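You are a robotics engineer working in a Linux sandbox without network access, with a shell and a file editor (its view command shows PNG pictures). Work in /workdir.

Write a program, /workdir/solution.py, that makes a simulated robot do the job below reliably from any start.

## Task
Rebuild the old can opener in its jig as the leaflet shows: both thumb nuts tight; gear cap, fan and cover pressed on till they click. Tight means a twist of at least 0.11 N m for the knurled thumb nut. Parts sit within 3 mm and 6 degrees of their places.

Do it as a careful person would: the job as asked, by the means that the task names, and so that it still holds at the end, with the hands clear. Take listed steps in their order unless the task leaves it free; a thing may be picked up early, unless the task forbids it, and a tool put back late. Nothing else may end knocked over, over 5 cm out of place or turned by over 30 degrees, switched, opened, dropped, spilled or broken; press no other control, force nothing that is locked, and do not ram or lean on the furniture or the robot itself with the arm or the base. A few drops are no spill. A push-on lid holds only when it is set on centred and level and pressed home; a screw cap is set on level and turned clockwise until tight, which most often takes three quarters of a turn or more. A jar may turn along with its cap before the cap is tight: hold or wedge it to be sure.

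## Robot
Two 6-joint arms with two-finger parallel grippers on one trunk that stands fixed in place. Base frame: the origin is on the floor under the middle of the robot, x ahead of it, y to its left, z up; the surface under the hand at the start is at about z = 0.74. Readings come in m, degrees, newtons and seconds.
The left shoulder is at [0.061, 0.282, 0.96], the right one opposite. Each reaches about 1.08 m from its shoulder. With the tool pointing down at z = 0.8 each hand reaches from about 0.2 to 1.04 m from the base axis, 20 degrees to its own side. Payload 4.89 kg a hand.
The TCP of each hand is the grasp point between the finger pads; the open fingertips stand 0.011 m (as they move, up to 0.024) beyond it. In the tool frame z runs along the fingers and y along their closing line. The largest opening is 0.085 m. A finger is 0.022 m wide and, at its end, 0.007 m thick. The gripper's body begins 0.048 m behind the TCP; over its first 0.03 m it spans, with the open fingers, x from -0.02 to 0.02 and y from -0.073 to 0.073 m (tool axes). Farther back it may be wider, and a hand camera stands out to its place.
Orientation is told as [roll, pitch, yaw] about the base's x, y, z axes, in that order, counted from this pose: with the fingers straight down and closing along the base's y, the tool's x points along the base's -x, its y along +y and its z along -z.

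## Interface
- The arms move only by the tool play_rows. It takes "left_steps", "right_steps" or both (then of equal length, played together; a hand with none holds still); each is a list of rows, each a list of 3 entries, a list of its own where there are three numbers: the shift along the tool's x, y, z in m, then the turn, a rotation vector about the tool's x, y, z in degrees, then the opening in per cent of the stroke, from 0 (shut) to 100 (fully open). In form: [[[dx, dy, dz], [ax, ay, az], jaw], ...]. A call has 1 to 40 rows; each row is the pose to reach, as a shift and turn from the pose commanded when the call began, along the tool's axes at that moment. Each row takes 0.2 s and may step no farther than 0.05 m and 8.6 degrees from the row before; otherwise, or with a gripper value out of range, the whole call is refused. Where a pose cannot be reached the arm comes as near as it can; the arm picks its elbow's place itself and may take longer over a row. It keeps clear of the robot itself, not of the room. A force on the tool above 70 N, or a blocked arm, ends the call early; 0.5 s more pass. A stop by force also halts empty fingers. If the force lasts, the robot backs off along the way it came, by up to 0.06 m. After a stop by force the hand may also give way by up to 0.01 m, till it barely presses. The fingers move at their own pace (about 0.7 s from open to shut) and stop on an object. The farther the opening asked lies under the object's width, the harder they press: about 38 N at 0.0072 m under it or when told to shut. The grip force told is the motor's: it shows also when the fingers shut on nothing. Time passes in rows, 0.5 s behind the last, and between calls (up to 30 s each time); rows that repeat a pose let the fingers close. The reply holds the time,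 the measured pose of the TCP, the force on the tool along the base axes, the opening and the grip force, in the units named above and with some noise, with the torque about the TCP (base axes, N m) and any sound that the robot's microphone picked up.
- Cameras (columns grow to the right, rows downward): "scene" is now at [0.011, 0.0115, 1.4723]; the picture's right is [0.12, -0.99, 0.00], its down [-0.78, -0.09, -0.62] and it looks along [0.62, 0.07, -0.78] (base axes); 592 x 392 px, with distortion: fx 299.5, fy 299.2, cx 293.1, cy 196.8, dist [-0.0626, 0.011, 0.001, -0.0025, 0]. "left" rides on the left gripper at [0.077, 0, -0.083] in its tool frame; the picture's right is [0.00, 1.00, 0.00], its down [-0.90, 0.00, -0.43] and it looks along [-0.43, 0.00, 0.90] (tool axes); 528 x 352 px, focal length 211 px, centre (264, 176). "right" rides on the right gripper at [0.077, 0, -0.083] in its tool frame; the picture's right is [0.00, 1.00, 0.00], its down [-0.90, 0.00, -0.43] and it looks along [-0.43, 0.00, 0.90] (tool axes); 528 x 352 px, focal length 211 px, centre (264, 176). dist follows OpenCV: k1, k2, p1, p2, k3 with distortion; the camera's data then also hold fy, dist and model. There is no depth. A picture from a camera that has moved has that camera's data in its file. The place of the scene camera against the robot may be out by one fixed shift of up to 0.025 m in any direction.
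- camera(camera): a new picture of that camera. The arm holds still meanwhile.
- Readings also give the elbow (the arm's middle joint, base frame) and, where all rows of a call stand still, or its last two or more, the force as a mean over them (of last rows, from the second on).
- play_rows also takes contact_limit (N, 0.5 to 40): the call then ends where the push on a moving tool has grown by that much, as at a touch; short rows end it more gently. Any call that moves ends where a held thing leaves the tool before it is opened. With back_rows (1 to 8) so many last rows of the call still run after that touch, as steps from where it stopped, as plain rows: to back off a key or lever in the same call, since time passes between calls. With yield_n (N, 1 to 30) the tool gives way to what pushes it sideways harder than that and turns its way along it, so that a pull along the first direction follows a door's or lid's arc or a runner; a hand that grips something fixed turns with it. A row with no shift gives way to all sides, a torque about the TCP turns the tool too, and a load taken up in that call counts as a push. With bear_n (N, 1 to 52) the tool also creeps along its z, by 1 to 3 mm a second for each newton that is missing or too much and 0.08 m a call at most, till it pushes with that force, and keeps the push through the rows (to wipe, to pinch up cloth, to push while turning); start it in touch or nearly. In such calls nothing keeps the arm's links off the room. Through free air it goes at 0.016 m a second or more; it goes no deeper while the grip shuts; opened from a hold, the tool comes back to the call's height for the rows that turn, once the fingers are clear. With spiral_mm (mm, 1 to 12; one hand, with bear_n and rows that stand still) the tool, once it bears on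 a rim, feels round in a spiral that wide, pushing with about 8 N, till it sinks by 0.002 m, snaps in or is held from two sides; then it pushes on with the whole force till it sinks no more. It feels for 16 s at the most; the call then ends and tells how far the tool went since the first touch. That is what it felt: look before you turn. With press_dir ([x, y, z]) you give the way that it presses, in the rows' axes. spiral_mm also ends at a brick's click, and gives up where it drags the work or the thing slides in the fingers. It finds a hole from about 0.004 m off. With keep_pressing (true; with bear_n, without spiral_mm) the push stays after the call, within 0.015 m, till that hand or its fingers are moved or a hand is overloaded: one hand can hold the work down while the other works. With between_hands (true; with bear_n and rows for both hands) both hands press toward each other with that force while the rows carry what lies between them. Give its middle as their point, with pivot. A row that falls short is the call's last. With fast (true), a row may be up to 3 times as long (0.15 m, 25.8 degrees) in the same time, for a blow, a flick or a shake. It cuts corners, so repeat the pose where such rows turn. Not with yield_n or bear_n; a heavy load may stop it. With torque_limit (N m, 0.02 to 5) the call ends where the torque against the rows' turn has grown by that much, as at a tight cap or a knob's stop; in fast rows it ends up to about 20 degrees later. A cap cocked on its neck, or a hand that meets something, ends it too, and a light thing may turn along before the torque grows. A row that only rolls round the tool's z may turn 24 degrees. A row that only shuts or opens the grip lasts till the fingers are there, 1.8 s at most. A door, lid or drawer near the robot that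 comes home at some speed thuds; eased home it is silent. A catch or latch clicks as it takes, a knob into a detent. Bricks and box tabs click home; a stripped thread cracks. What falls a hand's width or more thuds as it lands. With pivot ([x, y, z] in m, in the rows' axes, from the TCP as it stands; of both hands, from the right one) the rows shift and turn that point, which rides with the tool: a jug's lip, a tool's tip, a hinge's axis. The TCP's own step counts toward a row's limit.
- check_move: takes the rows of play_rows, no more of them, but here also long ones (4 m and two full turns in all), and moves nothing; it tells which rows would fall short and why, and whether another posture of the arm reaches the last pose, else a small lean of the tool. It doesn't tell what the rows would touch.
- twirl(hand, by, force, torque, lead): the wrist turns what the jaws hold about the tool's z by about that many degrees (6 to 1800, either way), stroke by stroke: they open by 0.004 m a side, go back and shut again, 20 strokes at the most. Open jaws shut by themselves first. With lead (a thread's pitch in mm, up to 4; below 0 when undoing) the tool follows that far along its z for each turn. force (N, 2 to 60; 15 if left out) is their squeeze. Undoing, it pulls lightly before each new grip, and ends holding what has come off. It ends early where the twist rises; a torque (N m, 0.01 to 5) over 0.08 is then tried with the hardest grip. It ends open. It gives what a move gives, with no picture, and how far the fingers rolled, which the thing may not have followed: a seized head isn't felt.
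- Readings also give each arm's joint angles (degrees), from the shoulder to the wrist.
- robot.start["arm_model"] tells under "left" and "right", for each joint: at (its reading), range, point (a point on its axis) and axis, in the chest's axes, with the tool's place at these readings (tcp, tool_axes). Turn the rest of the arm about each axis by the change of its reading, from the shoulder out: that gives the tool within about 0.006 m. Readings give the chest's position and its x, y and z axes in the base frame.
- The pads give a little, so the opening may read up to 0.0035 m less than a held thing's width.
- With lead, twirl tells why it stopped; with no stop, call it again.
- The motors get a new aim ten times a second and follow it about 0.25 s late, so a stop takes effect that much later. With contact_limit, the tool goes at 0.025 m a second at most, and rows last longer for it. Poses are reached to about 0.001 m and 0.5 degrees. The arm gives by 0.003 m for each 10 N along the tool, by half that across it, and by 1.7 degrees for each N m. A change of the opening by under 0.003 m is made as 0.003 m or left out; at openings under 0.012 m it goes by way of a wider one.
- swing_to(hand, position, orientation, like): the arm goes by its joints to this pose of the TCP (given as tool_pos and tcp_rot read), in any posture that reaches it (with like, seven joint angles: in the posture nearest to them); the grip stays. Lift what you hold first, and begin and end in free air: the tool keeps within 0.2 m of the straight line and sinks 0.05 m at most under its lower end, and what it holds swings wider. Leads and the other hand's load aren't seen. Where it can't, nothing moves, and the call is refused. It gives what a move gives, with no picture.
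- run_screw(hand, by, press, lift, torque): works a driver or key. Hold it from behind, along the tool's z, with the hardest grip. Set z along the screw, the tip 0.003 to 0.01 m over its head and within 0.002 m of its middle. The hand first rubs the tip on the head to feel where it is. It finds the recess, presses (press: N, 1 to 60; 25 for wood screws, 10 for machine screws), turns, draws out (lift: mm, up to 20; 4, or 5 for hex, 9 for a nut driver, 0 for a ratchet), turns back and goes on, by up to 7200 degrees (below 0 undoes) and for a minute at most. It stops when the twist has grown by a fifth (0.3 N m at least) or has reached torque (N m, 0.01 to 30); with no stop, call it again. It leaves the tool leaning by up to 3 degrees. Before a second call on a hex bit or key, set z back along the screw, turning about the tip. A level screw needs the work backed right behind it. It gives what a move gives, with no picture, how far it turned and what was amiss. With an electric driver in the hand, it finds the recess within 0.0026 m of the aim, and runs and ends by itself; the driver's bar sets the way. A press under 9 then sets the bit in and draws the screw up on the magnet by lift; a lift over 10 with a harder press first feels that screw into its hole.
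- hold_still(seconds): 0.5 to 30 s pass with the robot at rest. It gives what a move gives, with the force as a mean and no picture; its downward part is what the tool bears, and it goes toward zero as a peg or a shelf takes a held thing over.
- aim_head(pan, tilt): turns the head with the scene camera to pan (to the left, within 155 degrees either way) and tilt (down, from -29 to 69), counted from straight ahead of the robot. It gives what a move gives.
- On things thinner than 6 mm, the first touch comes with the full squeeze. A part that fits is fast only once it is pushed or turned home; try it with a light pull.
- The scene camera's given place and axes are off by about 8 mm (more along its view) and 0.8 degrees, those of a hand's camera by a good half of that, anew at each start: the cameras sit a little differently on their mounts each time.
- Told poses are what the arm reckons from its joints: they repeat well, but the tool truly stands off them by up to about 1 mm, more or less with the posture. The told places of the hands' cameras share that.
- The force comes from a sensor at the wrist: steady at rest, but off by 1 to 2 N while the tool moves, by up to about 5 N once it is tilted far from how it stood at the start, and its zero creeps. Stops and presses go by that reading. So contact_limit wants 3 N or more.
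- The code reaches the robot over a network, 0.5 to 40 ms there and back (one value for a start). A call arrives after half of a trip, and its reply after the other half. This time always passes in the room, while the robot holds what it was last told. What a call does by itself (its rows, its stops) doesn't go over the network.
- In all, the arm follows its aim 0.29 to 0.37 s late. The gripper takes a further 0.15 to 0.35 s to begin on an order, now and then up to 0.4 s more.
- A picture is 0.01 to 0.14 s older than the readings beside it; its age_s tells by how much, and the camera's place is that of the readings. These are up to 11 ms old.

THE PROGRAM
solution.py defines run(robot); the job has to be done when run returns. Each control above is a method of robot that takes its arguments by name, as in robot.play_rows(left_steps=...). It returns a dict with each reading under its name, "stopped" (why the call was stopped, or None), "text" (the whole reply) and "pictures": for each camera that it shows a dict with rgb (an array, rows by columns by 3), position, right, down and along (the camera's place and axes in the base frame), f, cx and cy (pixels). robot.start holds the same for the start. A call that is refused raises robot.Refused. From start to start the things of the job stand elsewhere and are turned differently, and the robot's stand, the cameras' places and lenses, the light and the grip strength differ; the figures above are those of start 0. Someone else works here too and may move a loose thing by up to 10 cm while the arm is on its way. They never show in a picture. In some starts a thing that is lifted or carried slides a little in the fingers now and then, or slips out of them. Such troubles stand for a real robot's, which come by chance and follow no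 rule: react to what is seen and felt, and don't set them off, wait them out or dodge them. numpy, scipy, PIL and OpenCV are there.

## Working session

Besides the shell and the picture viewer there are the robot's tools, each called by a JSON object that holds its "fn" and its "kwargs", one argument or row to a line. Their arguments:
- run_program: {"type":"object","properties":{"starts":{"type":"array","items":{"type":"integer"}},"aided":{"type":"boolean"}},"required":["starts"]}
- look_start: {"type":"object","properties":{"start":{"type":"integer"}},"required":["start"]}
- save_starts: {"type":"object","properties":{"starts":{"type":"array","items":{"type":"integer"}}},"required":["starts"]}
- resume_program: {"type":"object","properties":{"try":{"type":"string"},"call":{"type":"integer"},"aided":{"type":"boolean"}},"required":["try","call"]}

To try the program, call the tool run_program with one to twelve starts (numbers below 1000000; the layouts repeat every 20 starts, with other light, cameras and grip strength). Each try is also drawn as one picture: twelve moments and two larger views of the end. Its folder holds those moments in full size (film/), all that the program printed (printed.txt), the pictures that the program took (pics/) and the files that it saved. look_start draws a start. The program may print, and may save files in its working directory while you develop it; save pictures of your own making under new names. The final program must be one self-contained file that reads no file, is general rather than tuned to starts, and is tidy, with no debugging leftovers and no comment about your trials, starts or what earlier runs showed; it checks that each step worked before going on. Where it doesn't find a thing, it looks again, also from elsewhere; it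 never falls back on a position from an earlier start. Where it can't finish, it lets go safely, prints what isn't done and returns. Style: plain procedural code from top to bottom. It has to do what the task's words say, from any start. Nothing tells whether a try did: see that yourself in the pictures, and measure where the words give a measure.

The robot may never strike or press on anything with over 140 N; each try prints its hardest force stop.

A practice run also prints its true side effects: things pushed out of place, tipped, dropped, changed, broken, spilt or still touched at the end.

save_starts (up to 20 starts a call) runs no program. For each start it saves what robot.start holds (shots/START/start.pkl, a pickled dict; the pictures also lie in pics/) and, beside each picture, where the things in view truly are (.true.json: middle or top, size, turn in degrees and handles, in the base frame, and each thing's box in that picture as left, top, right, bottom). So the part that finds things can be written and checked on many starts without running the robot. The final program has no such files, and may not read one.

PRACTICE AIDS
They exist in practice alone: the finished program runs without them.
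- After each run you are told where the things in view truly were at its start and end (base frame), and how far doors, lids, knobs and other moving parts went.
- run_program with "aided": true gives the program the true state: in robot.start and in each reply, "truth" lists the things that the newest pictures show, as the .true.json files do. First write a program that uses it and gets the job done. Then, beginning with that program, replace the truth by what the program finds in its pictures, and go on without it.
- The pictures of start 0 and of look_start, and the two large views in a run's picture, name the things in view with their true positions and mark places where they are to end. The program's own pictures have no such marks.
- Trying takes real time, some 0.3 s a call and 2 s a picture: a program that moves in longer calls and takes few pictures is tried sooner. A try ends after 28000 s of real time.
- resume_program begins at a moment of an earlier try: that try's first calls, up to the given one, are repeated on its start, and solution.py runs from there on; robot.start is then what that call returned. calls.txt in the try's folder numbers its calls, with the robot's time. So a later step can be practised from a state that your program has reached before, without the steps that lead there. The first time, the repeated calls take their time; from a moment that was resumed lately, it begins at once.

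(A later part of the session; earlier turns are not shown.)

```bash
cd /workdir && cat src/10_head.py src/60_find.py
```

```text
"""Rebuilds the old can opener in its jig, in the order of the leaflet.

Lengths are in millimetres and angles in degrees. A pose is a 4 x 4 matrix. Every part is described as a few
cylinders and boxes; these shapes serve to find it in the pictures, to measure it and to keep clear of it.
The housing's frame lies on the table under the rotor's boss, with x away from the robot and y to the left.
"""
import itertools
import math
import re

import cv2
import numpy as np
from scipy.ndimage import gaussian_filter, maximum_filter
from scipy.spatial.transform import Rotation

TABLE = 740.0
STROKE = 85.0
CLEARANCE = 125.0
TIGHT = 0.11
THREAD_TURN = 2200
STROKE_TURN = 110
DOWN = np.diag([-1.0, 1.0, -1.0, 1.0])


class Trouble(Exception):
    """A step did not go as planned and can be begun again."""


class Defeat(Exception):
    """The job cannot be finished."""


# ---------------------------------------------------------------- finding the parts

def mat_colour(views, housing):
    points = apply(housing, [(x, side * y, 0) for x in range(-90, 200, 10) for y in range(160, 350, 10)
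                             for side in (-1, 1)])
    return np.median(np.vstack([sample(v["image"], pixels(v, points[in_sight(v, points)])) for v in views]), 0)


def likeness(view, colour):
    """How well each pixel matches a colour."""
    red, green, blue = np.moveaxis(np.log((view["image"] + 8) / (view["mat"] + 8)), -1, 0)
    tint = np.stack([red - green, blue - green, (red + green + blue) / 3], -1)
    off = (tint - COLOURS[colour][:3]) / COLOURS[colour][3:]
    return np.exp(-0.5 * (off ** 2).sum(-1)).astype(np.float32)


def change(view, earlier):
    """How much each pixel differs from an earlier picture that was taken from the same place."""
    now, then = np.log(view["image"] + 12), np.log(earlier["image"] + 12)
    now -= np.median((now - then).reshape(-1, 3), 0)
    near = np.ones((3, 3), np.uint8)
    beyond = np.maximum(now - cv2.dilate(then, near), cv2.erode(then, near) - now).max(2)
    return np.clip(beyond / 0.12 - 0.2, 0, 1)


def occupied(bench):
    """The things among which no part that is looked for can be."""
    return [dict(T=bench["housing"], model=built_shapes(bench) + LEAFLET + TAP_KIT)] + loose_things(bench)


def spots(bench, views, hints, size, heights):
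    """The places where the hints of several pictures agree best on a patch of that size, at one of the heights."""
    x, y = np.meshgrid(np.arange(-330, 420, 3.0), np.arange(-540, 570, 3.0))
    found = []
    for height in heights:
        grid = apply(bench["housing"], np.stack([x, y, np.full(x.shape, height)], -1))
        votes, weights = np.zeros(x.shape), np.full(x.shape, 0.2)
        for view, hint in zip(views, hints):
            distance = np.linalg.norm(grid - view["T"][:3, 3], axis=2)
            seen = distance < 520
            seen[seen] = in_sight(view, grid[seen], 3.0)
            weight = (300 / distance[seen]) ** 2
            votes[seen] += weight * sample(hint, pixels(view, grid[seen]))
            weights[seen] += weight
        votes = (votes / weights) ** 2
        patch = gaussian_filter(votes, 0.18 * size) - gaussian_filter(votes, 0.36 * size)
        peaks = (patch == maximum_filter(patch, 5)) & (patch > 0.0005)
        peaks[peaks] = gap(grid[peaks][:, None], occupied(bench)) > 1.0
        found += zip(patch[peaks], grid[peaks])
    best = []
    for _, spot in sorted(found, key=lambda f: -f[0]):
        if len(best) < 60 and all(np.linalg.norm((spot - other)[:2]) > 15 for other in best):
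            best.append(spot)
    return best


def colour_share(views, kind, T):
    """How much of the part's outline in the pictures is filled with its colour."""
    shares = []
    for view in views:
        uv = visible_edges(view, PARTS[kind]["model"], T)[1]
        inside = np.zeros(view["image"].shape[:2], np.uint8)
        if len(uv) > 2:
            cv2.fillConvexPoly(inside, cv2.convexHull(np.rint(uv).astype(np.int32)), 1)
        patch = dict(view, image=view["image"][inside > 0])
        shares.append(likeness(patch, PARTS[kind]["colour"]).mean() if inside.any() else 0.0)
    return float(np.mean(shares))


def new_thing(kind, T, sure=True, laid=False):
    """A loose part. Unless it is sure it has to be looked for; if it was laid down at T it should be near there."""
    return dict(kind=kind, model=PARTS[kind]["model"], T=T, sure=sure, laid=laid)


def core_points(kind, T):
    """Points well inside a part, to tell whether it would run into another."""
    points = hull(PARTS[kind]["model"][:1])
    return apply(T, points.mean(0) + np.vstack([0.6 * (points - points.mean(0)), np.zeros(3)]))


def standing(bench, views, kind, spot):
    """A part that stands on the table with its mark near the spot, and how well it fits the pictures; or None."""
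    spec = PARTS[kind]
    size, model = spec["size"], spec["model"]
    views = [v for v in views if in_sight(v, spot[None], 4.0)[0]]
    views = sorted(views, key=lambda v: np.linalg.norm(v["T"][:3, 3] - spot))[:4]
    if len(views) < (2 if size < 60 else 1):
        return None
    yaws = [0] if spec["round"] else np.arange(0, 360 if kind in ("stator", "holder") else 180, min(9, 300 / size))
    poses = [pose(*spot[:2], TABLE, yaw) @ pose(-spec["mark"][0]) for yaw in yaws]
    T = seek(views[:3], model, poses, lattice(3 + 0.6 * size, 1 + size / 40), 2 + size / 10)[0]
    rises = (0, 3) if gap(T[None, :3, 3], [work(bench)]) < 6 else (0,)
    T = seek(views, model, turned(T, [0] if spec["round"] else (-2, 0, 2)), lattice(2 + size / 10, 1.0, rises))[0]
    T = fit(views, model, T, (3, 3, 0, 0, 0, 0 if spec["round"] else 3), (2.5, 1.5))
    score = seek(views, model, [T], step=2.0)[1]
    return dict(new_thing(kind, T), merit=score + 0.5 * colour_share(views, kind, T)) if score > 0.55 else None


def first_of(bench, kind):
    """A loose part of that kind; one whose place is in doubt comes first."""
    return min((thing for thing in bench["things"] if thing["kind"] == kind), key=lambda thing: thing["sure"])


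def forget(bench, thing):
    bench["things"] = [other for other in bench["things"] if other is not thing]


def fill_holder(bench):
    """Notes the shaft and the pin as standing in their slots of the holder."""
    holder = first_of(bench, "holder")
    holder["model"] = holder["model"][:1]
    for thing in bench["things"]:
        if "slot" in thing and holder["sure"]:
            thing.update(T=holder["T"] @ pose(thing["slot"], 0, 4), sure=True)


def take_stock(bench, views):
    """Finds the parts on the table, the large ones first. Those that are not seen are noted as unsure."""
    wanted = [task["kind"] for task in STEPS] + ["holder"]
    fixed = dict(T=bench["housing"], model=[box(66, 133, 0, 100)] + LEAFLET + TAP_KIT)
    screens = [dict(T=bench["housing"], model=[box(56, 134, 0, 36)] + LEAFLET + TAP_KIT)]
    views = [dict(view, screens=screens) for view in views]
    for group in (["cover"], ["holder"], ["stator"], ["gear"], ["idler"], ["weight"], ["bridge"], ["fan"], ["rotor"],
                  ["switch", "cap"], ["bush", "nut", "spacer"]):
        guesses = []
        for kind in group:
            spec = PARTS[kind]
            hints = [likeness(view, spec["colour"]) for view in views]
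            free = [spot for spot in spots(bench, views, hints, spec["size"], spec["mark"][2:])
                    if gap(np.array([[*spot[:2], TABLE]]), [fixed] + bench["things"]) > 0]
            count = 16 if spec["round"] else 8 if spec["size"] < 60 else 2
            guesses += [standing(bench, views, kind, spot) for spot in free[:count]]
        for thing in sorted(filter(None, guesses), key=lambda t: -t["merit"]):
            kind = thing["kind"]
            if kind in wanted and gap(core_points(kind, thing["T"]), [fixed] + bench["things"]) > 0:
                wanted.remove(kind)
                bench["things"].append(thing)
                screens += [thing] * (PARTS[kind]["size"] > 20)
    unseen = {kind: new_thing(kind, bench["housing"] @ pose(-150), False) for kind in wanted}
    for kind, shape in zip(("shaft", "pin"), PARTS["holder"]["model"][2:]):
        unseen[kind]["slot"] = shape["x"]
    bench["things"] += [dict(unseen[kind]) for kind in wanted]
    fill_holder(bench)


def rough_poses(views, kind, spot, things):
    """The likeliest poses of a part near the spot, at most one for each way of resting and each quarter turn."""
    spec = PARTS[kind]
    points = hull(spec["model"])
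    length, around = spec["length"], spot[:2] + lattice(12, 4)[:, :2]
    levels = [0] + [h for h in range(6, 100, 9) if gap(np.insert(around, 2, TABLE + h - 5, 1), things) < 0]
    shifts = lattice(min(15 + length / 3, 60), float(np.clip(length / 35, 1.5, 4)), (-3, 0, 3) if levels[1:] else (0,))
    found = []
    for tilt in TILTS.get(kind, [0, 90] + [180] * (not spec["two_ended"])):
        P = shifted([0, 0, 0], [0, tilt, 0]) @ shifted(-spec["mark"])
        P = raised(P, TABLE - apply(P, points)[:, 2].min())
        whole = 180 if spec["two_ended"] or kind in ("cover", "switch") and tilt != 90 else 360
        swing = abs(math.sin(math.radians(tilt))) + 1e-9 if spec["round"] else 1.0
        yaws = np.arange(0, whole, np.clip(380 / length, 4, 15) / swing)
        for sector in np.array_split(yaws, min(len(yaws), whole // 90)):
            poses = [pose(*spot[:2], level, yaw) @ P for level in levels for yaw in sector]
            found.append(seek([dict(v, screens=[]) for v in views], spec["model"], poses, shifts, 2 + length / 20, 80))
    return [T for T, _ in sorted(found, key=lambda guess: -guess[1])[:7]]


def fitted_poses(bench, views, kind, spot):
    """Poses in which a part may rest near the spot, on the table or on other things, each with how well it fits."""
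    spec, things = PARTS[kind], obstacles(bench)
    model, mark, length = spec["model"], spec["mark"], spec["length"]
    near = [cv2.dilate(likeness(view, spec["colour"]), np.ones((7, 7), np.uint8)) for view in views]
    tinted = [dict(view, edges=view["edges"] * np.clip(3 * n, 0.3, 1)[..., None]) for view, n in zip(views, near)]
    rough = rough_poses(tinted, kind, spot, things)
    if length > 60:
        rough = [seek(views, model, turned(T, (-2, -1, 0, 1, 2)), lattice(length // 17, 1.0))[0] for T in rough]
    leaning = [rocked(tinted, kind, T) for T in rough if gap(apply(T, hull(model)) * [1, 1, 0], things) < 3]
    seat = seat_of(bench, steps_left(bench)[0])
    seated = [seat] * int(kind == steps_left(bench)[0]["kind"] and np.linalg.norm((apply(seat, mark) - spot)[:2]) < 20)
    taken = occupied(bench) + [dict(T=bench["housing"], model=STUDS)] * (kind in SLENDER)
    guesses = []
    for T, give in [(T, 0) for T in rough + seated] + [(T, 3) for T in rough + leaning]:
        T = levelled(kind, fit(views, model, T, (2, 2, 2, give, give, 3), frame=shifted(apply(T, mark))))
        T = fit(views, model, T, (2, 2, 0, 0, 0, 3), (1.5, 1.2), shifted(apply(T, mark)))
        threaded = seated and T[2, 2] > 0.99 and np.linalg.norm((T - seat)[:2, 3]) < 2 and T[2, 3] > seat[2, 3] - 2
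        if (threaded or gap(apply(T, mark)[None], taken) > 1.5) and colour_share(views, kind, T) > spec["share"]:
            guesses.append((T, (closeness(views, model, T) - 0.3 - 0.03 * give).sum()))
    return guesses


def resting(bench, views, kind, spot):
    """A part that rests near the spot in any way, with how truly it matches the pictures; or None."""
    model, mark = PARTS[kind]["model"], PARTS[kind]["mark"]
    guesses = fitted_poses(bench, views, kind, spot)
    if not guesses:
        return None
    place = apply(max(guesses, key=lambda guess: guess[1])[0], mark)
    if np.linalg.norm((place - spot)[:2]) > 12:
        guesses += fitted_poses(bench, views, kind, place)
    T = max(guesses, key=lambda guess: guess[1])[0]
    merit = seek(views, model, [T], step=2.0)[1] + closeness(views, model, T).mean()
    return dict(new_thing(kind, T), merit=merit) if merit > 1.06 else None


def rocked(views, kind, T):
    """Rocks and shifts a pose, by less and less, to where it fits the pictures best."""
    model, mark, length = (PARTS[kind][key] for key in ("model", "mark", "length"))
    for by in (12, 12, 8, 8, 5, 3, 3):
        poses = [about(apply(T, mark), turn) @ T for turn in lattice(by, by, (-by / 2, 0, by / 2))]
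        pitch = max(0.7, by * length / 400)
        T = seek(views, model, poses, lattice(3 * pitch, pitch, pitch * np.arange(-4, 5, 2)), 2 + length / 20, 80)[0]
    return T


def levelled(kind, T):
    """A measured pose, set square and onto the table where it is nearly so. A round part has its y axis level."""
    spec = PARTS[kind]
    axis = T[:3, 2]
    if spec["round"]:
        angles = np.degrees([math.atan2(axis[1], axis[0]), 0, math.acos(np.clip(axis[2], -1, 1))])
    else:
        angles = Rotation.from_matrix(T[:3, :3]).as_euler("ZXY", degrees=True)
    slight = np.clip(280 / spec["length"], 2, 8)
    angles[1:] -= [off * (abs(off) < slight) for off in wrap(angles[1:], 90)]
    turn = Rotation.from_euler("ZXY", angles, degrees=True).as_rotvec(degrees=True)
    T = shifted(apply(T, spec["mark"]), turn) @ shifted(-spec["mark"])
    above = apply(T, hull(spec["model"]))[:, 2].min() - TABLE
    return raised(T, -above) if above < 2.5 else T


# ---------------------------------------------------------------- looking about

def guess_housing(view):
    """Where the scene camera sees something of the housing's colour and size in front of the robot."""
    x, y = np.meshgrid(np.arange(450, 900, 4.0), np.arange(-300, 400, 4.0), indexing="ij")
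    top = sample(view["image"], pixels(view, np.stack([x, y, np.full(x.shape, TABLE + 30)], -1)))
    inner = np.zeros((35, 67), np.float32)
    inner[4:-4, 5:-5] = 1
    match = cv2.filter2D(top @ np.float32([1, 1, -1.3]), -1, inner / inner.sum() - (1 - inner) / (1 - inner).sum())
    best = np.argmax(match * (x < 800) * (y < 250))
    return pose(x.flat[best], y.flat[best], TABLE)


def survey(bench, hand, aside=0.0):
    """Pictures of the hand's half of the bench."""
    take_turn(bench, hand)
    hand["jaw"] = STROKE
    views = []
    for x, y, lean in ((120, 100, 0), (120, 100, -20), (120, 290, -20), (120, 310, 0), (20, 360, 0), (-40, 100, 0),
                       (-200, 100, 0), (-200, 320, 0), (-90, 330, 0)):
        T = pose(*bench["origin"]) @ tool(x + aside, (y + aside) * hand["side"], TABLE + 200, 0, lean)
        if views:
            go(hand, aloft(bench, hand, T))
        else:
            travel(bench, hand, T)
        views.append(look(hand))
    return views


def get_bearings(bench, hand):
    """Finds the housing with the hand's camera, calibrates that camera on it and surveys the hand's half."""
    take_turn(bench, hand)
    for x, y in ((0, 0), (-60, 0), (0, 90), (0, -90)):
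        guess = bench["housing"] @ pose(x, y)
        travel(bench, hand, guess @ tool(20, 0, 170))
        views = [look(hand)]
        T, score = seek(views, HOUSING, turned(guess, (-4, -2, 0, 2, 4)), lattice(64, 2), 6)
        if score > 0.4:
            break
    else:
        raise Trouble("the housing is not to be seen")
    bench["housing"] = fit(views, HOUSING, T, (9, 9, 0, 0, 0, 3))
    bench["origin"] = bench["housing"][:2, 3]
    for x, y, z, yaw in ((35, 0, 125, 0), (25, 35, 135, 60), (25, -35, 135, -60)):
        go(hand, pose(*bench["origin"]) @ tool(x, y, TABLE + z, yaw))
        views.append(look(hand))
    wide = survey(bench, hand)
    bench["housing"], residual = calibrate(hand, views + [wide[k] for k in (0, 5, 6)], bench["housing"])
    if residual > 0.8:
        raise Trouble(f"the {hand['name']} camera cannot be calibrated")
    for view in wide:
        view["T"] = view["tool"] @ hand["mount"]
    hand["mat"] = mat_colour(views + wide, bench["housing"])
    hand["first_views"] = [dict(view, mat=hand["mat"]) for view in wide]


def measure_housing(bench, view):
    """Follows the housing, which has some play in its jig."""
    model = HOUSING + built_shapes(bench)
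    T, score = seek([view], model, turned(bench["housing"], (-1, 0, 1)), lattice(4, 0.5), 4)
    if score > 0.3:
        bench["housing"] = fit([view], model, T, (1, 1, 0, 0, 0, 1), (2, 1.5, 1.2))


def hands_by_side(bench, point):
    return sorted(bench["hands"], key=lambda hand: -hand["side"] * (point[1] - bench["housing"][1, 3]))


def inspect(bench, kind, spot):
    """Looks at a spot from three sides; the part of that kind that rests there, or None."""
    hand = hands_by_side(bench, spot)[0]
    take_turn(bench, hand)
    hand["jaw"] = STROKE
    screens = [work(bench)] + loose_things(bench)
    views = []
    for yaw in (-65, 0, 65):
        over = pose(min(spot[0], bench["housing"][0, 3] + 180), spot[1], spot[2], yaw) @ tool(10, 0, 70)
        travel(bench, hand, aloft(bench, hand, over))
        views.append(dict(look(hand), screens=screens))
    return resting(bench, views, kind, spot)


def flipped(kind, T):
    """The pose of a two-ended part, with its ends exchanged."""
    return T @ shifted([0, 0, PARTS[kind]["model"][0]["z1"]], [0, 180, 0])


def likely_spots(bench, lost):
    """Where to look for a part: where it stood or was lost, where the bench has changed, then from other viewpoints."""
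    spec = PARTS[lost["kind"]]
    last = apply(lost["T"], spec["mark"])
    known = [last]
    if "fallen" in lost and np.linalg.norm((lost["fallen"] - last)[:2]) > 25:
        known.append(np.append(lost["fallen"][:2], last[2]))
    yield from known
    for aside in (0.0, -45.0):
        for hand in hands_by_side(bench, last):
            views = survey(bench, hand, aside)
            hints = [likeness(view, spec["colour"]) for view in views]
            if not aside:
                hints = [(0.3 + 0.7 * hint) * change(view, first)
                         for hint, view, first in zip(hints, views, hand["first_views"])]
            views = [dict(view, screens=[dict(T=bench["housing"], model=LEAFLET + TAP_KIT)]) for view in views]
            yield from spots(bench, views, hints, spec["size"], (5, 13, 22, 32, 44, 58, 78))[:4]


def search(bench, lost):
    """Finds a part again. It looks further while what it has is a poor likeness, or was reached for in vain."""
    kind = lost["kind"]
    if "slot" in lost:
        for thing in bench["things"]:
            thing["sure"] &= "slot" not in thing
        search(bench, first_of(bench, "holder"))
        fill_holder(bench)
        del lost["slot"]
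    lost.update(sure=False, laid=False)
    bench["searched"].add(kind)
    mark, places = PARTS[kind]["mark"], lost.setdefault("places", [])
    last, found = apply(lost["T"], mark), None
    for count, spot in enumerate(likely_spots(bench, lost)):
        thing = inspect(bench, kind, spot)
        if thing:
            thing["merit"] -= 0.1 * sum(np.linalg.norm(apply(thing["T"], mark) - place) < 25 for place in places)
            found = max(found or thing, thing, key=lambda guess: guess["merit"])
        if found and found["merit"] > 1.27 - 0.025 * count:
            break
    if not found:
        return False
    places.append(apply(found["T"], mark))
    # Where the ends look alike, the head is the end that points as before, or the way that the part has toppled.
    heading = lost["T"][:3, 2].round(1) + (places[-1] - last) * [0.002, 0.002, 0]
    if PARTS[kind]["two_ended"] and found["T"][:3, 2] @ heading < -0.001:
        found["T"] = flipped(kind, found["T"])
    lost.update(found)
    return True
```

```bash
cd /workdir && cat src/70_hold.py src/80_fit.py src/90_run.py
```

```text
# ---------------------------------------------------------------- picking up and putting down

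def slant_of(held):
    """The lean of the tool at which the part in its fingers would stand upright; 0 if it is held by its ends."""
    return math.degrees(math.atan2(held[0, 2], -held[2, 2])) * (abs(held[1, 2]) < 0.9)


def resting_lean(held):
    """The lean for putting a held part down: upright if the gripper allows, else on its side, else on its head."""
    slant = slant_of(held)
    leans = [slant - math.copysign(turn, slant) for turn in (0, 90, 180)]
    return next((lean for lean in leans if -36 < lean < 56), 0.0)


def slopes(thing):
    """The turns by which a part may be taken as off the level, as when it rests on the edge of something."""
    spec, T = PARTS[thing["kind"]], thing["T"]
    ups = [[0, 0, 1] - T[2, 1] * T[:3, 1]] + [T[:3, 2] * np.sign(T[2, 2])] * int(0.8 < abs(T[2, 2]) < 0.9999)
    turns = [Rotation.align_vectors([up], [[0, 0, 1]])[0].as_rotvec(degrees=True) for up in ups]
    return [about(apply(T, spec["mark"]), turn) for turn in turns]


def grasps(thing, slope, cramped=False):
    """The ways to take a part, each as the tool's pose, the part's pose in the tool's frame and the width gripped.

    Where room is cramped, a fallen part is also taken with the edges of the pads, and a round one by its ends.
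    """
    spec, T = PARTS[thing["kind"]], inv(slope) @ thing["T"]
    upright, free = T[2, 2] > 0.99, spec["round"] and abs(T[2, 2]) > 0.99
    poses = turned(T, range(0, 360, 10) if free else (0, 180) if upright and thing["kind"] != "stator" else (0,))
    floor = apply(thing["T"], hull(spec["model"]))[:, 2].min()
    holds = [(spec["low"], spec["width"], 0)] if upright else [(*belly, 0) for belly in spec["bellies"]]
    tall = hull(spec["model"])[:, 2].max()
    if cramped and spec["round"] and abs(T[2, 2]) < 0.2 and tall < 60:
        holds.append((tall / 2, tall, 90))
    ways = []
    for (height, width, across), aside in itertools.product(holds, (0, -8, 8) if cramped and not upright else (0,)):
        tip = tip_depth(width)
        fingers = [(x, side * (width / 2 + y), tip - z) for x in (-11, 0, 11) for side in (-1, 1) for y in (2, 7)
                   for z in (0, 6, 12, 20, 30)]
        for P, back in itertools.product(poses, [0] if free else [0, 180]):
            yaw = wrap(yaw_of(P) + across + back)
            for lean in (0, -12, 12, -24, 24) if upright else (-35, -20, 0, 20, 40, 55):
                if upright:
                    tips = apply(P, [spec["aside"], 0, height + 11 * abs(math.sin(math.radians(lean)))])
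                    G = slope @ tool(*tips, yaw, lean) @ shifted([0, 0, -tip])
                else:
                    shift = [aside or 6 * free * np.sign(lean), 0, 4 - tip]
                    G = slope @ tool(*apply(P, [0, 0, height]), yaw, lean) @ shifted(shift)
                G = backed(G, max(0.0, floor - 0.5 - apply(G, fingers)[:, 2].min()))
                clear = upright or gap(apply(G, fingers), [thing], undercut=True) > 0.3
                if clear and abs(yaw) < 170 and -36 < lean_of(G) < 56:
                    ways.append((G, inv(G) @ slope @ P, width))
    return ways


def choose_grasp(bench, thing, cramped=False):
    """The merit, the hand, the opening and the grasp that have most room and bring the part upright soonest."""
    ways = [way for slope in slopes(thing) for way in grasps(thing, slope, cramped)]
    others, best = obstacles(bench, thing), (-np.inf, None, None, None)
    if not ways:
        return best
    poses, widths = [G for G, _, _ in ways], np.array([width for _, _, width in ways])
    cost = np.array([abs(yaw_of(G)) / 40 + 20 * (abs(lean_of(G)) > 1) + abs(lean_of(G)) / 6
                     + abs(wrap(slant_of(held) - resting_lean(held))) / 2 + 45 * abs(held[1, 2]) for G, held, _ in ways])
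    for tried in thing.get("tried", []):
        cost += [15 * (apart(G, tried) < 15 and np.linalg.norm(turn_of(inv(G) @ tried)) < 35) for G in poses]
    hands = [(hand, can_reach(hand, poses, others)) for hand in bench["hands"]]
    for spare, penalty in ((11, 0), (5, 4)):
        points = {width: gripper_points(min(STROKE, width + spare)) for width in set(widths)}
        room = gap(np.array([apply(raised(G, 2.5), points[width]) for G, _, width in ways]), others)
        for hand, reached in hands:
            across = -hand["side"] * (thing["T"][1, 3] - bench["housing"][1, 3])
            merit = np.minimum(room, 12) - 10 * np.maximum(3 - room, 0) - cost - penalty - across / 60
            merit[(room < 0.5) | ~reached] = -np.inf
            if across < 200 and merit.max() > best[0]:
                best = (merit.max(), hand, min(STROKE, widths[merit.argmax()] + spare), ways[merit.argmax()])
    return best


def in_the_way(bench, thing):
    """A loose part that can be taken, and without which there would be room to take the thing; or None."""
    points = apply(thing["T"], hull(thing["model"]))
    for other in loose_things(bench, thing):
        if other["kind"] != "holder" and gap(points, [other]) < 50 and choose_grasp(bench, other)[3]:
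            if choose_grasp(dict(bench, things=loose_things(bench, other)), thing)[3]:
                return other
    return None


def draw_out(bench, thing):
    """Drags a part that the fingers cannot get round toward open room, with the shut fingertips resting on it."""
    others, points = obstacles(bench, thing), apply(thing["T"], hull(thing["model"]))
    hand = hands_by_side(bench, points[0])[0]
    fingers = np.array([apply(raised(G, 2.5), gripper_points(width + 11)[::3])
                        for G, _, width in grasps(thing, slopes(thing)[0]) if abs(lean_of(G)) < 9])
    thing["sure"] = False
    if not len(fingers):
        raise Trouble(f"the {thing['kind']} lies so that it cannot be taken")
    pulls = [pose(yaw=yaw)[:3, 0] * length for length in (15, 35) for yaw in range(0, 360, 30)]
    pull = max(pulls, key=lambda p: gap(fingers + p, others).max() + 5 * min(0, *gap(
        points + np.linspace(0.3, 1, 4)[:, None, None] * p + [0, 0, 3], others)))
    tips, poses = gripper_points(0), []
    for T in (tool(0, 0, 0, yaw, lean) for lean in (0, 25, -25, 45) for yaw in range(-150, 151, 30)):
        poses.append(shifted(summit(points) + summit(-apply(T, tips))) @ T)
    room = gap(np.array([apply(T, tips) + k * pull for T in poses for k in (0, 1)]).reshape(len(poses), -1, 3), others)
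    merit = np.where(can_reach(hand, poses, others) & (room > 1), np.minimum(room, 8), -np.inf)
    if not np.isfinite(merit.max()):
        raise Trouble(f"there is no room to take the {thing['kind']}")
    take_turn(bench, hand)
    hand["jaw"] = 0.0
    travel(bench, hand, aloft(bench, hand, poses[merit.argmax()]))
    go(hand, raised(poses[merit.argmax()], 10), pace=4, contact_limit=5)
    sink(hand, 14)
    go(hand, shifted(pull) @ hand["pose"], pace=3, bear_n=4, contact_limit=15)
    thing["T"] = shifted(pull) @ thing["T"]


def watch(bench, hand, thing, held, hover):
    """Brings the hand over a part, looking till two looks agree on where it is; the part's pose."""
    kind, model, T = thing["kind"], thing["model"], thing["T"]
    screens = [work(bench)] + loose_things(bench)
    spins = not (PARTS[kind]["round"] and abs(T[2, 2]) > 0.99)
    views, span = [], max(6, PARTS[kind]["size"] * 0.12)
    for _ in range(5):
        views.append(dict(look(hand), screens=screens))
        seen, score = seek(views[-1:], model, turned(T, (-3, 0, 3) if spins else (0,)), lattice(span, 0.75))
        if score < 0.42:
            raise Trouble(f"the {kind} is not where it was")
        seen = fit(views[-1:], model, seen, (2, 2, 0, 0, 0, 2 * spins))
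        if len(views) > 1 and np.linalg.norm((seen - T)[:2, 3]) < 2.0:
            T = fit(views[-2:], model, seen, (2, 2, 0.7, 0, 0, 2 * spins))
            return raised(T, seen[2, 3] - T[2, 3])
        T = seen
        go(hand, backed(T @ inv(held), hover))
    raise Trouble(f"the {kind} does not lie still")


def pick(bench, thing, loose=True):
    """Takes hold of a part; the hand that holds it."""
    kind, model = thing["kind"], thing["model"]
    _, hand, opening, grasp = choose_grasp(bench, thing)
    if not grasp:
        _, hand, opening, grasp = choose_grasp(bench, thing, cramped=True)
    if not grasp:
        neighbour = in_the_way(bench, thing)
        if neighbour:
            pick(bench, neighbour)
            raise Trouble(f"the {neighbour['kind']} had to be moved away from the {kind}")
        draw_out(bench, thing)
        raise Trouble(f"the {kind} had to be drawn out of a corner")
    G, held, width = grasp
    take_turn(bench, hand)
    if kind == "cover":
        hand["jaw"] = STROKE
        travel(bench, hand, aloft(bench, hand, bench["housing"] @ tool(30, 0, 150)))
        measure_housing(bench, dict(look(hand), screens=[thing]))
    hand["jaw"] = opening
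    hover = apply(G @ held, hull(model))[:, 2].max() + 18 - apply(G, gripper_points(opening))[:, 2].min()
    thing.update(T=G @ held, sure=False, laid=False, tried=thing.get("tried", []) + [G])
    travel(bench, hand, aloft(bench, hand, backed(G, hover)))
    if loose:
        thing["T"] = watch(bench, hand, thing, held, hover)
    else:
        go(hand, backed(G, hover))
    G = thing["T"] @ inv(held)
    if apart(hand["pose"], backed(G, hover)) > 10:
        raise Trouble(f"the arm does not reach the {kind}")
    go(hand, backed(G, hover - 10), G, pace=4, contact_limit=5)
    if hand["pose"][2, 3] > G[2, 3] + 2.5:
        go(hand, G, pace=1.5, contact_limit=5)
    if hand["pose"][2, 3] > G[2, 3] + 2.5:
        raise Trouble(f"the fingers met something beside the {kind}")
    set_jaw(hand, width - 10)
    if abs(hand["width"] - width) > 3.5:
        set_jaw(hand, opening)
        raise Trouble(f"the fingers missed the {kind}")
    held[[0, 2], 3] = (inv(hand["pose"]) @ thing["T"])[[0, 2], 3]
    hand["load"] = dict(kind=kind, model=model, held=held, width=width, origin=thing["T"])
    forget(bench, thing)
    return hand


def check_hold(hand, view, closely):
    """Measures whether the part has slid between the fingers; closely, also a slight slide or a swing."""
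    load, frame = hand["load"], view["tool"]
    model, T, square = load["model"], frame @ load["held"], not PARTS[load["kind"]]["round"]
    tip, swung = tip_depth(load["width"]), closely and load["kind"] in SLENDER
    pads = frame @ shifted([0, 0, tip - 5])
    poses = [pads @ shifted([0, 0, 0], [0, turn, 0]) @ inv(pads) @ T for turn in (range(-21, 22, 3) if swung else [0])]
    slides = np.arange(-3, np.clip(tip - apply(load["held"], hull(model))[:, 2].min(), 6, 20), 0.5)
    slid = seek([view], model, poses, slides[:, None] * frame[:3, 2], 1.0)[0]
    slid = fit([view], model, slid, (0, square, 1, 0, swung, square), (1.5, 1.2), pads)
    steady = fit([view], model, T, (0.1 * square, square, 0.1, 0, 0, square), (2, 1.2), pads)
    gain = closeness([view], model, slid).mean() - closeness([view], model, steady).mean()
    load["held"] = inv(frame) @ (slid if gain > 0.08 and (closely or apart(slid, steady) > 2.7) else steady)


def let_go(hand, opening):
    hand["load"] = None
    set_jaw(hand, opening)


def put_down(bench, hand):
    """Sets the held part on a free piece of the table: upright if the gripper allows, else handy for the next grasp."""
    load, others = hand["load"], obstacles(bench)
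    points, lean = hand_points(hand), resting_lean(load["held"])
    poses, merit = [], []
    for yaw in range(-135, 136, 45):
        T = tool(0, 0, 0, yaw, lean)
        T = raised(T, -apply(T, points)[:, 2].min())
        for x in range(-240, 161, 40):
            for y in range(0, 361, 40):
                poses.append(bench["housing"] @ pose(x, y * hand["side"]) @ T)
                merit.append(-abs(yaw) / 20 - math.hypot(x + 160, y - 200) / 15)
    fitting = can_reach(hand, poses, others, 125)
    around = gap(np.array([apply(T @ load["held"], hull(load["model"])) for T in poses]), others)
    room = gap(np.array([apply(T, points[::2]) for T in poses]), others)
    merit = np.where(fitting & (room > 10), merit + np.minimum(around, 70) + np.minimum(room, 25), -np.inf)
    if (poses[0] @ load["held"])[2, 2] < 0.9:
        order = np.argsort(-merit)
        merit[order[50:]] = -np.inf
        for k in order[:50]:
            merit[k] += max(-99, choose_grasp(bench, new_thing(load["kind"], poses[k] @ load["held"]))[0])
    while np.isfinite(merit.max()):
        T = poses[merit.argmax()]
        travel(bench, hand, aloft(bench, hand, T))
        go(hand, raised(T, 14), pace=4, contact_limit=8)
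        if not hand["stopped"]:
            break
        merit[[apart(T, other) < 70 for other in poses]] = -np.inf
    else:
        raise Trouble(f"there is no room to put the {load['kind']} down")
    settle(hand, raised(T, 14))
    for _ in range(2):
        if hand["pose"][2, 3] > T[2, 3] + 1.5:
            sink(hand, hand["pose"][2, 3] - T[2, 3] + 4)
    bench["things"].append(new_thing(load["kind"], hand["pose"] @ load["held"], sure=False, laid=True))
    let_go(hand, load["width"] + 4)
    set_jaw(hand, load["width"] + 12)


def lift_clear(bench, hand):
    if apply(hand["pose"], hand_points(hand))[:, 2].min() < TABLE + CLEARANCE - 10:
        go(hand, *rise(bench, hand))


def free_hands(bench):
    """Puts down what a hand still holds, or notes that it has lost it, and lifts both hands clear."""
    for hand in bench["hands"]:
        if has_lost(hand):
            thing = new_thing(hand["load"]["kind"], hand["load"]["origin"], False)
            bench["things"].append(dict(thing, fallen=hand["pose"][:3, 3]))
            hand["load"] = None
        lift_clear(bench, hand)
        if hand["load"]:
            put_down(bench, hand)
            lift_clear(bench, hand)


# ---------------------------------------------------------------- fitting the parts

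def above_rest(hand, task):
    """How far the held part is above the height at which it should come to rest."""
    return (hand["pose"] @ hand["load"]["held"])[2, 3] - TABLE - task["rest"]


def insert(bench, hand, task):
    """Lowers the held part onto or into its place, till it is felt to rest there."""
    load = hand["load"]

    def over(height):
        return seat_of(bench, task, height) @ inv(load["held"])

    slack = min(4.0, (task["entry"] - task["rest"]) / 3)
    hover = task["entry"] + (85 if task["kind"] == "cover" else 25)
    travel(bench, hand, over(hover))
    for attempt in range(3):
        view = look(hand)
        check_hold(hand, dict(view, screens=[work(bench)]), attempt > 0)
        if task["kind"] != "cover":
            measure_housing(bench, dict(view, screens=[dict(T=view["tool"] @ load["held"], model=load["model"])]))
        hand["clicked"] = False
        go(hand, over(hover), over(task["entry"] + 3), pace=5, contact_limit=8)
        settle(hand, over(task["entry"] + 3))
        for push in range(4 if attempt else 2):
            if push == 2:
                play(hand, [np.eye(4)] * 3, bear_n=8, spiral_mm=3)
            if above_rest(hand, task) > slack or push < 2:
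                sink(hand, above_rest(hand, task) + 3)
            if above_rest(hand, task) < slack or hand["clicked"]:
                return
        go(hand, raised(hand["pose"], hover - task["rest"] - above_rest(hand, task)), pace=5)
    raise Trouble(f"the {task['kind']} does not go in")


def press(hand):
    """Pushes the held part straight down, harder and harder; True if it clicks and stays so as the fingers open."""
    start, width = hand["pose"][:3, 3], hand["load"]["width"]
    for _ in range(3):
        for force in (10, 16, 23, 31, 40, 50):
            if not hand["clicked"]:
                drift = np.append((hand["pose"][:3, 3] - start)[:2], 0)
                play(hand, [shifted(-drift @ hand["pose"][:3, :3])] * 6, bear_n=force)
        if not hand["clicked"]:
            break
        set_jaw(hand, width + 4)
        if hand["clicked"]:
            hand["load"] = None
            break
        set_jaw(hand, width - 10)
    return hand["clicked"]


def screw(bench, hand, task):
    """Runs a nut down in short strokes that stay clear of the rotor's shaft, and tightens it with the hardest grip."""
    def roll(start, end):
        count = max(1, math.ceil(abs(end - start) / 23))
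        return [shifted([0, 0, 0], [0, 0, start + (end - start) * min(k, count) / count]) for k in range(1, count + 2)]

    def regrip(jaw, then=0.0):
        back = yaw_of(inv(bench["housing"]) @ hand["pose"]) - STROKE_TURN / 2
        rows = [np.eye(4)] + roll(0, back)
        onward = rows[-1:] + roll(back, back + then)
        play(hand, rows + onward, [23.0] * len(rows) + [jaw] * len(onward))

    if above_rest(hand, task) < -1.5:
        hand["load"]["held"] = flipped("nut", hand["load"]["held"])
        raise Trouble("the nut does not take hold of the thread this way up")
    let_go(hand, 23)
    go(hand, raised(hand["pose"], 14), pace=7)
    measure_housing(bench, look(hand))
    grip = seat_of(bench, task, task["rest"]) @ tool(0, 0, tip_depth(20))
    go(hand, raised(grip, 10), grip, pace=5)
    settle(hand, grip)
    idle = [hand["twist"]]
    for turn in range(STROKE_TURN, 2 * THREAD_TURN, STROKE_TURN):
        regrip(13.5, STROKE_TURN)
        idle.append(hand["twist"])
        if turn < THREAD_TURN and idle[-1] - np.median(idle) < 0.06:
            continue
        # The pads slip from knurl to knurl, so the twist rises and falls: its peak counts.
        regrip(0.0)
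        twists = [0.0]
        while max(twists) < 1.5 * TIGHT and len(twists) < 17 and (len(twists) < 7 or max(twists) > 0.05):
            play(hand, roll(0, 6))
            twists.append(hand["twist"] - np.median(idle))
        if max(twists) >= 1.5 * TIGHT or sorted(twists)[-2] > 1.2 * TIGHT:
            print(f"The nut has taken a twist of {max(twists):.2f} N m.")
            set_jaw(hand, 23)
            return True
    set_jaw(hand, 23)
    return False


def is_home(bench, hand, task):
    """Lifts the hand away and looks, from three sides if need be, whether the part sits in its place."""
    kind, seat = task["kind"], seat_of(bench, task)
    go(hand, *rise(bench, hand))
    hand["jaw"] = STROKE
    for yaw in (yaw_of(hand["pose"]), 65, -65):
        over = aloft(bench, hand, tool(*seat[:2, 3], seat[2, 3] + 110, yaw) @ shifted([-20, 0, 0]))
        go(hand, aloft(bench, hand, tool(*over[:3, 3], (yaw + yaw_of(hand["pose"])) / 2)), over)
        view = look(hand)
        if kind != "cover":
            measure_housing(dict(bench, done=bench["done"] + [task]), view)
        view["screens"] = [work(bench)]
        T, score = seek([view], PARTS[kind]["model"], [seat_of(bench, task)], lattice(3, 0.5), 2.0)
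        if score > 0.4 and colour_share([view], kind, T) > PARTS[kind]["share"]:
            return True
    return False


def stands_home(bench, thing, task):
    """Whether a part that was looked for has turned up in its own place."""
    off = inv(seat_of(bench, task)) @ thing["T"]
    square = PARTS[task["kind"]]["round"] or abs(wrap(yaw_of(off), 360 if task["kind"] == "stator" else 180)) < 4
    return square and off[2, 2] > 0.99 and np.linalg.norm(off[:3, 3]) < 3


def take_out(bench, kind):
    """Takes hold of a part that was already in, so that its step is to be done again; the hand that holds it."""
    task = next(task for task in bench["done"] if task["kind"] == kind)
    thing = new_thing(kind, seat_of(bench, task))
    free_hands(bench)
    bench["done"].remove(task)
    bench["things"].append(thing)
    return pick(bench, thing, loose=False)


def do_step(bench, task):
    """Takes one part from wherever it is toward its place; the step counts as done once the part is seen there."""
    kind = task["kind"]
    free_hands(bench)
    thing = first_of(bench, kind)
    if not thing["sure"] and not search(bench, thing):
        take_turn(bench, bench["hands"][0])
        if not is_home(bench, bench["hands"][0], task):
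            raise Defeat(f"the {kind} is not to be found")
        thing["T"] = seat_of(bench, task)
    if not ((thing.get("finished") or not task["finish"]) and stands_home(bench, thing, task)):
        hand = pick(bench, thing)
        if thing["T"][2, 2] < 0.9999 or abs(slant_of(hand["load"]["held"])) > 1:
            return
        insert(bench, hand, task)
        if task["finish"] == "screw" and not screw(bench, hand, task):
            raise Defeat("the nut does not get tight")
        if task["finish"] == "press" and not press(hand):
            if kind == "cap" and "shaft" in bench["searched"]:
                # Only the shaft's head holds the cap, and a shaft that has fallen may have gone in the other way up.
                take_out(bench, "gear")
                load = take_out(bench, "shaft")["load"]
                load["held"] = flipped("shaft", load["held"])
            raise Trouble(f"the {kind} does not click")
        if hand["load"]:
            let_go(hand, hand["load"]["width"] + 4)
        thing = dict(new_thing(kind, seat_of(bench, task), False), finished=True)
        bench["things"].append(thing)
        seen = is_home(bench, hand, task)
        thing["finished"] = hand["clicked"] or task["finish"] != "press"
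        if not (seen and thing["finished"]):
            raise Trouble(f"the {kind} has not stayed in its place")
    forget(bench, thing)
    bench["done"].append(task)
    print(f"The {kind} {'has clicked home' if task['finish'] == 'press' else 'is in its place'}.")


# ---------------------------------------------------------------- the job

def steps_left(bench):
    return [task for task in STEPS if task not in bench["done"]]


def rebuild(bench):
    """Looks the bench over and works through the steps, each from wherever its part is if something goes wrong."""
    for hand in bench["hands"]:
        get_bearings(bench, hand)
    take_stock(bench, [view for hand in bench["hands"] for view in hand["first_views"]])
    for thing in bench["things"]:
        if not thing["sure"] and "slot" not in thing:
            search(bench, thing)
            fill_holder(bench)
    tries = []
    while steps_left(bench):
        task = steps_left(bench)[0]
        tries.append(task)
        if tries.count(task) > 16:
            raise Defeat(f"the {task['kind']} cannot be brought home")
        try:
            do_step(bench, task)
        except Trouble as trouble:
            print(f"Trying again, as {trouble}.")


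def run(robot):
    scene = robot.start["pictures"]["scene"]
    bench = dict(hands=[new_hand(robot, "right"), new_hand(robot, "left")], things=[], done=[], searched=set(),
                 housing=guess_housing(make_view(scene, camera_pose(scene))))
    try:
        rebuild(bench)
    except Exception as reason:  # Whatever ends the work, the hands still let go and get clear.
        print(f"Stopping, as {reason}.")
    for _ in range(3):
        try:
            free_hands(bench)
            for hand in bench["hands"]:
                park(bench, hand)
            break
        except Trouble as trouble:
            print(f"While clearing the hands, {trouble}.")
    left = [task["kind"] for task in steps_left(bench)]
    print("Not done: " + ", ".join(left) + "." if left else "The can opener is rebuilt.")
```

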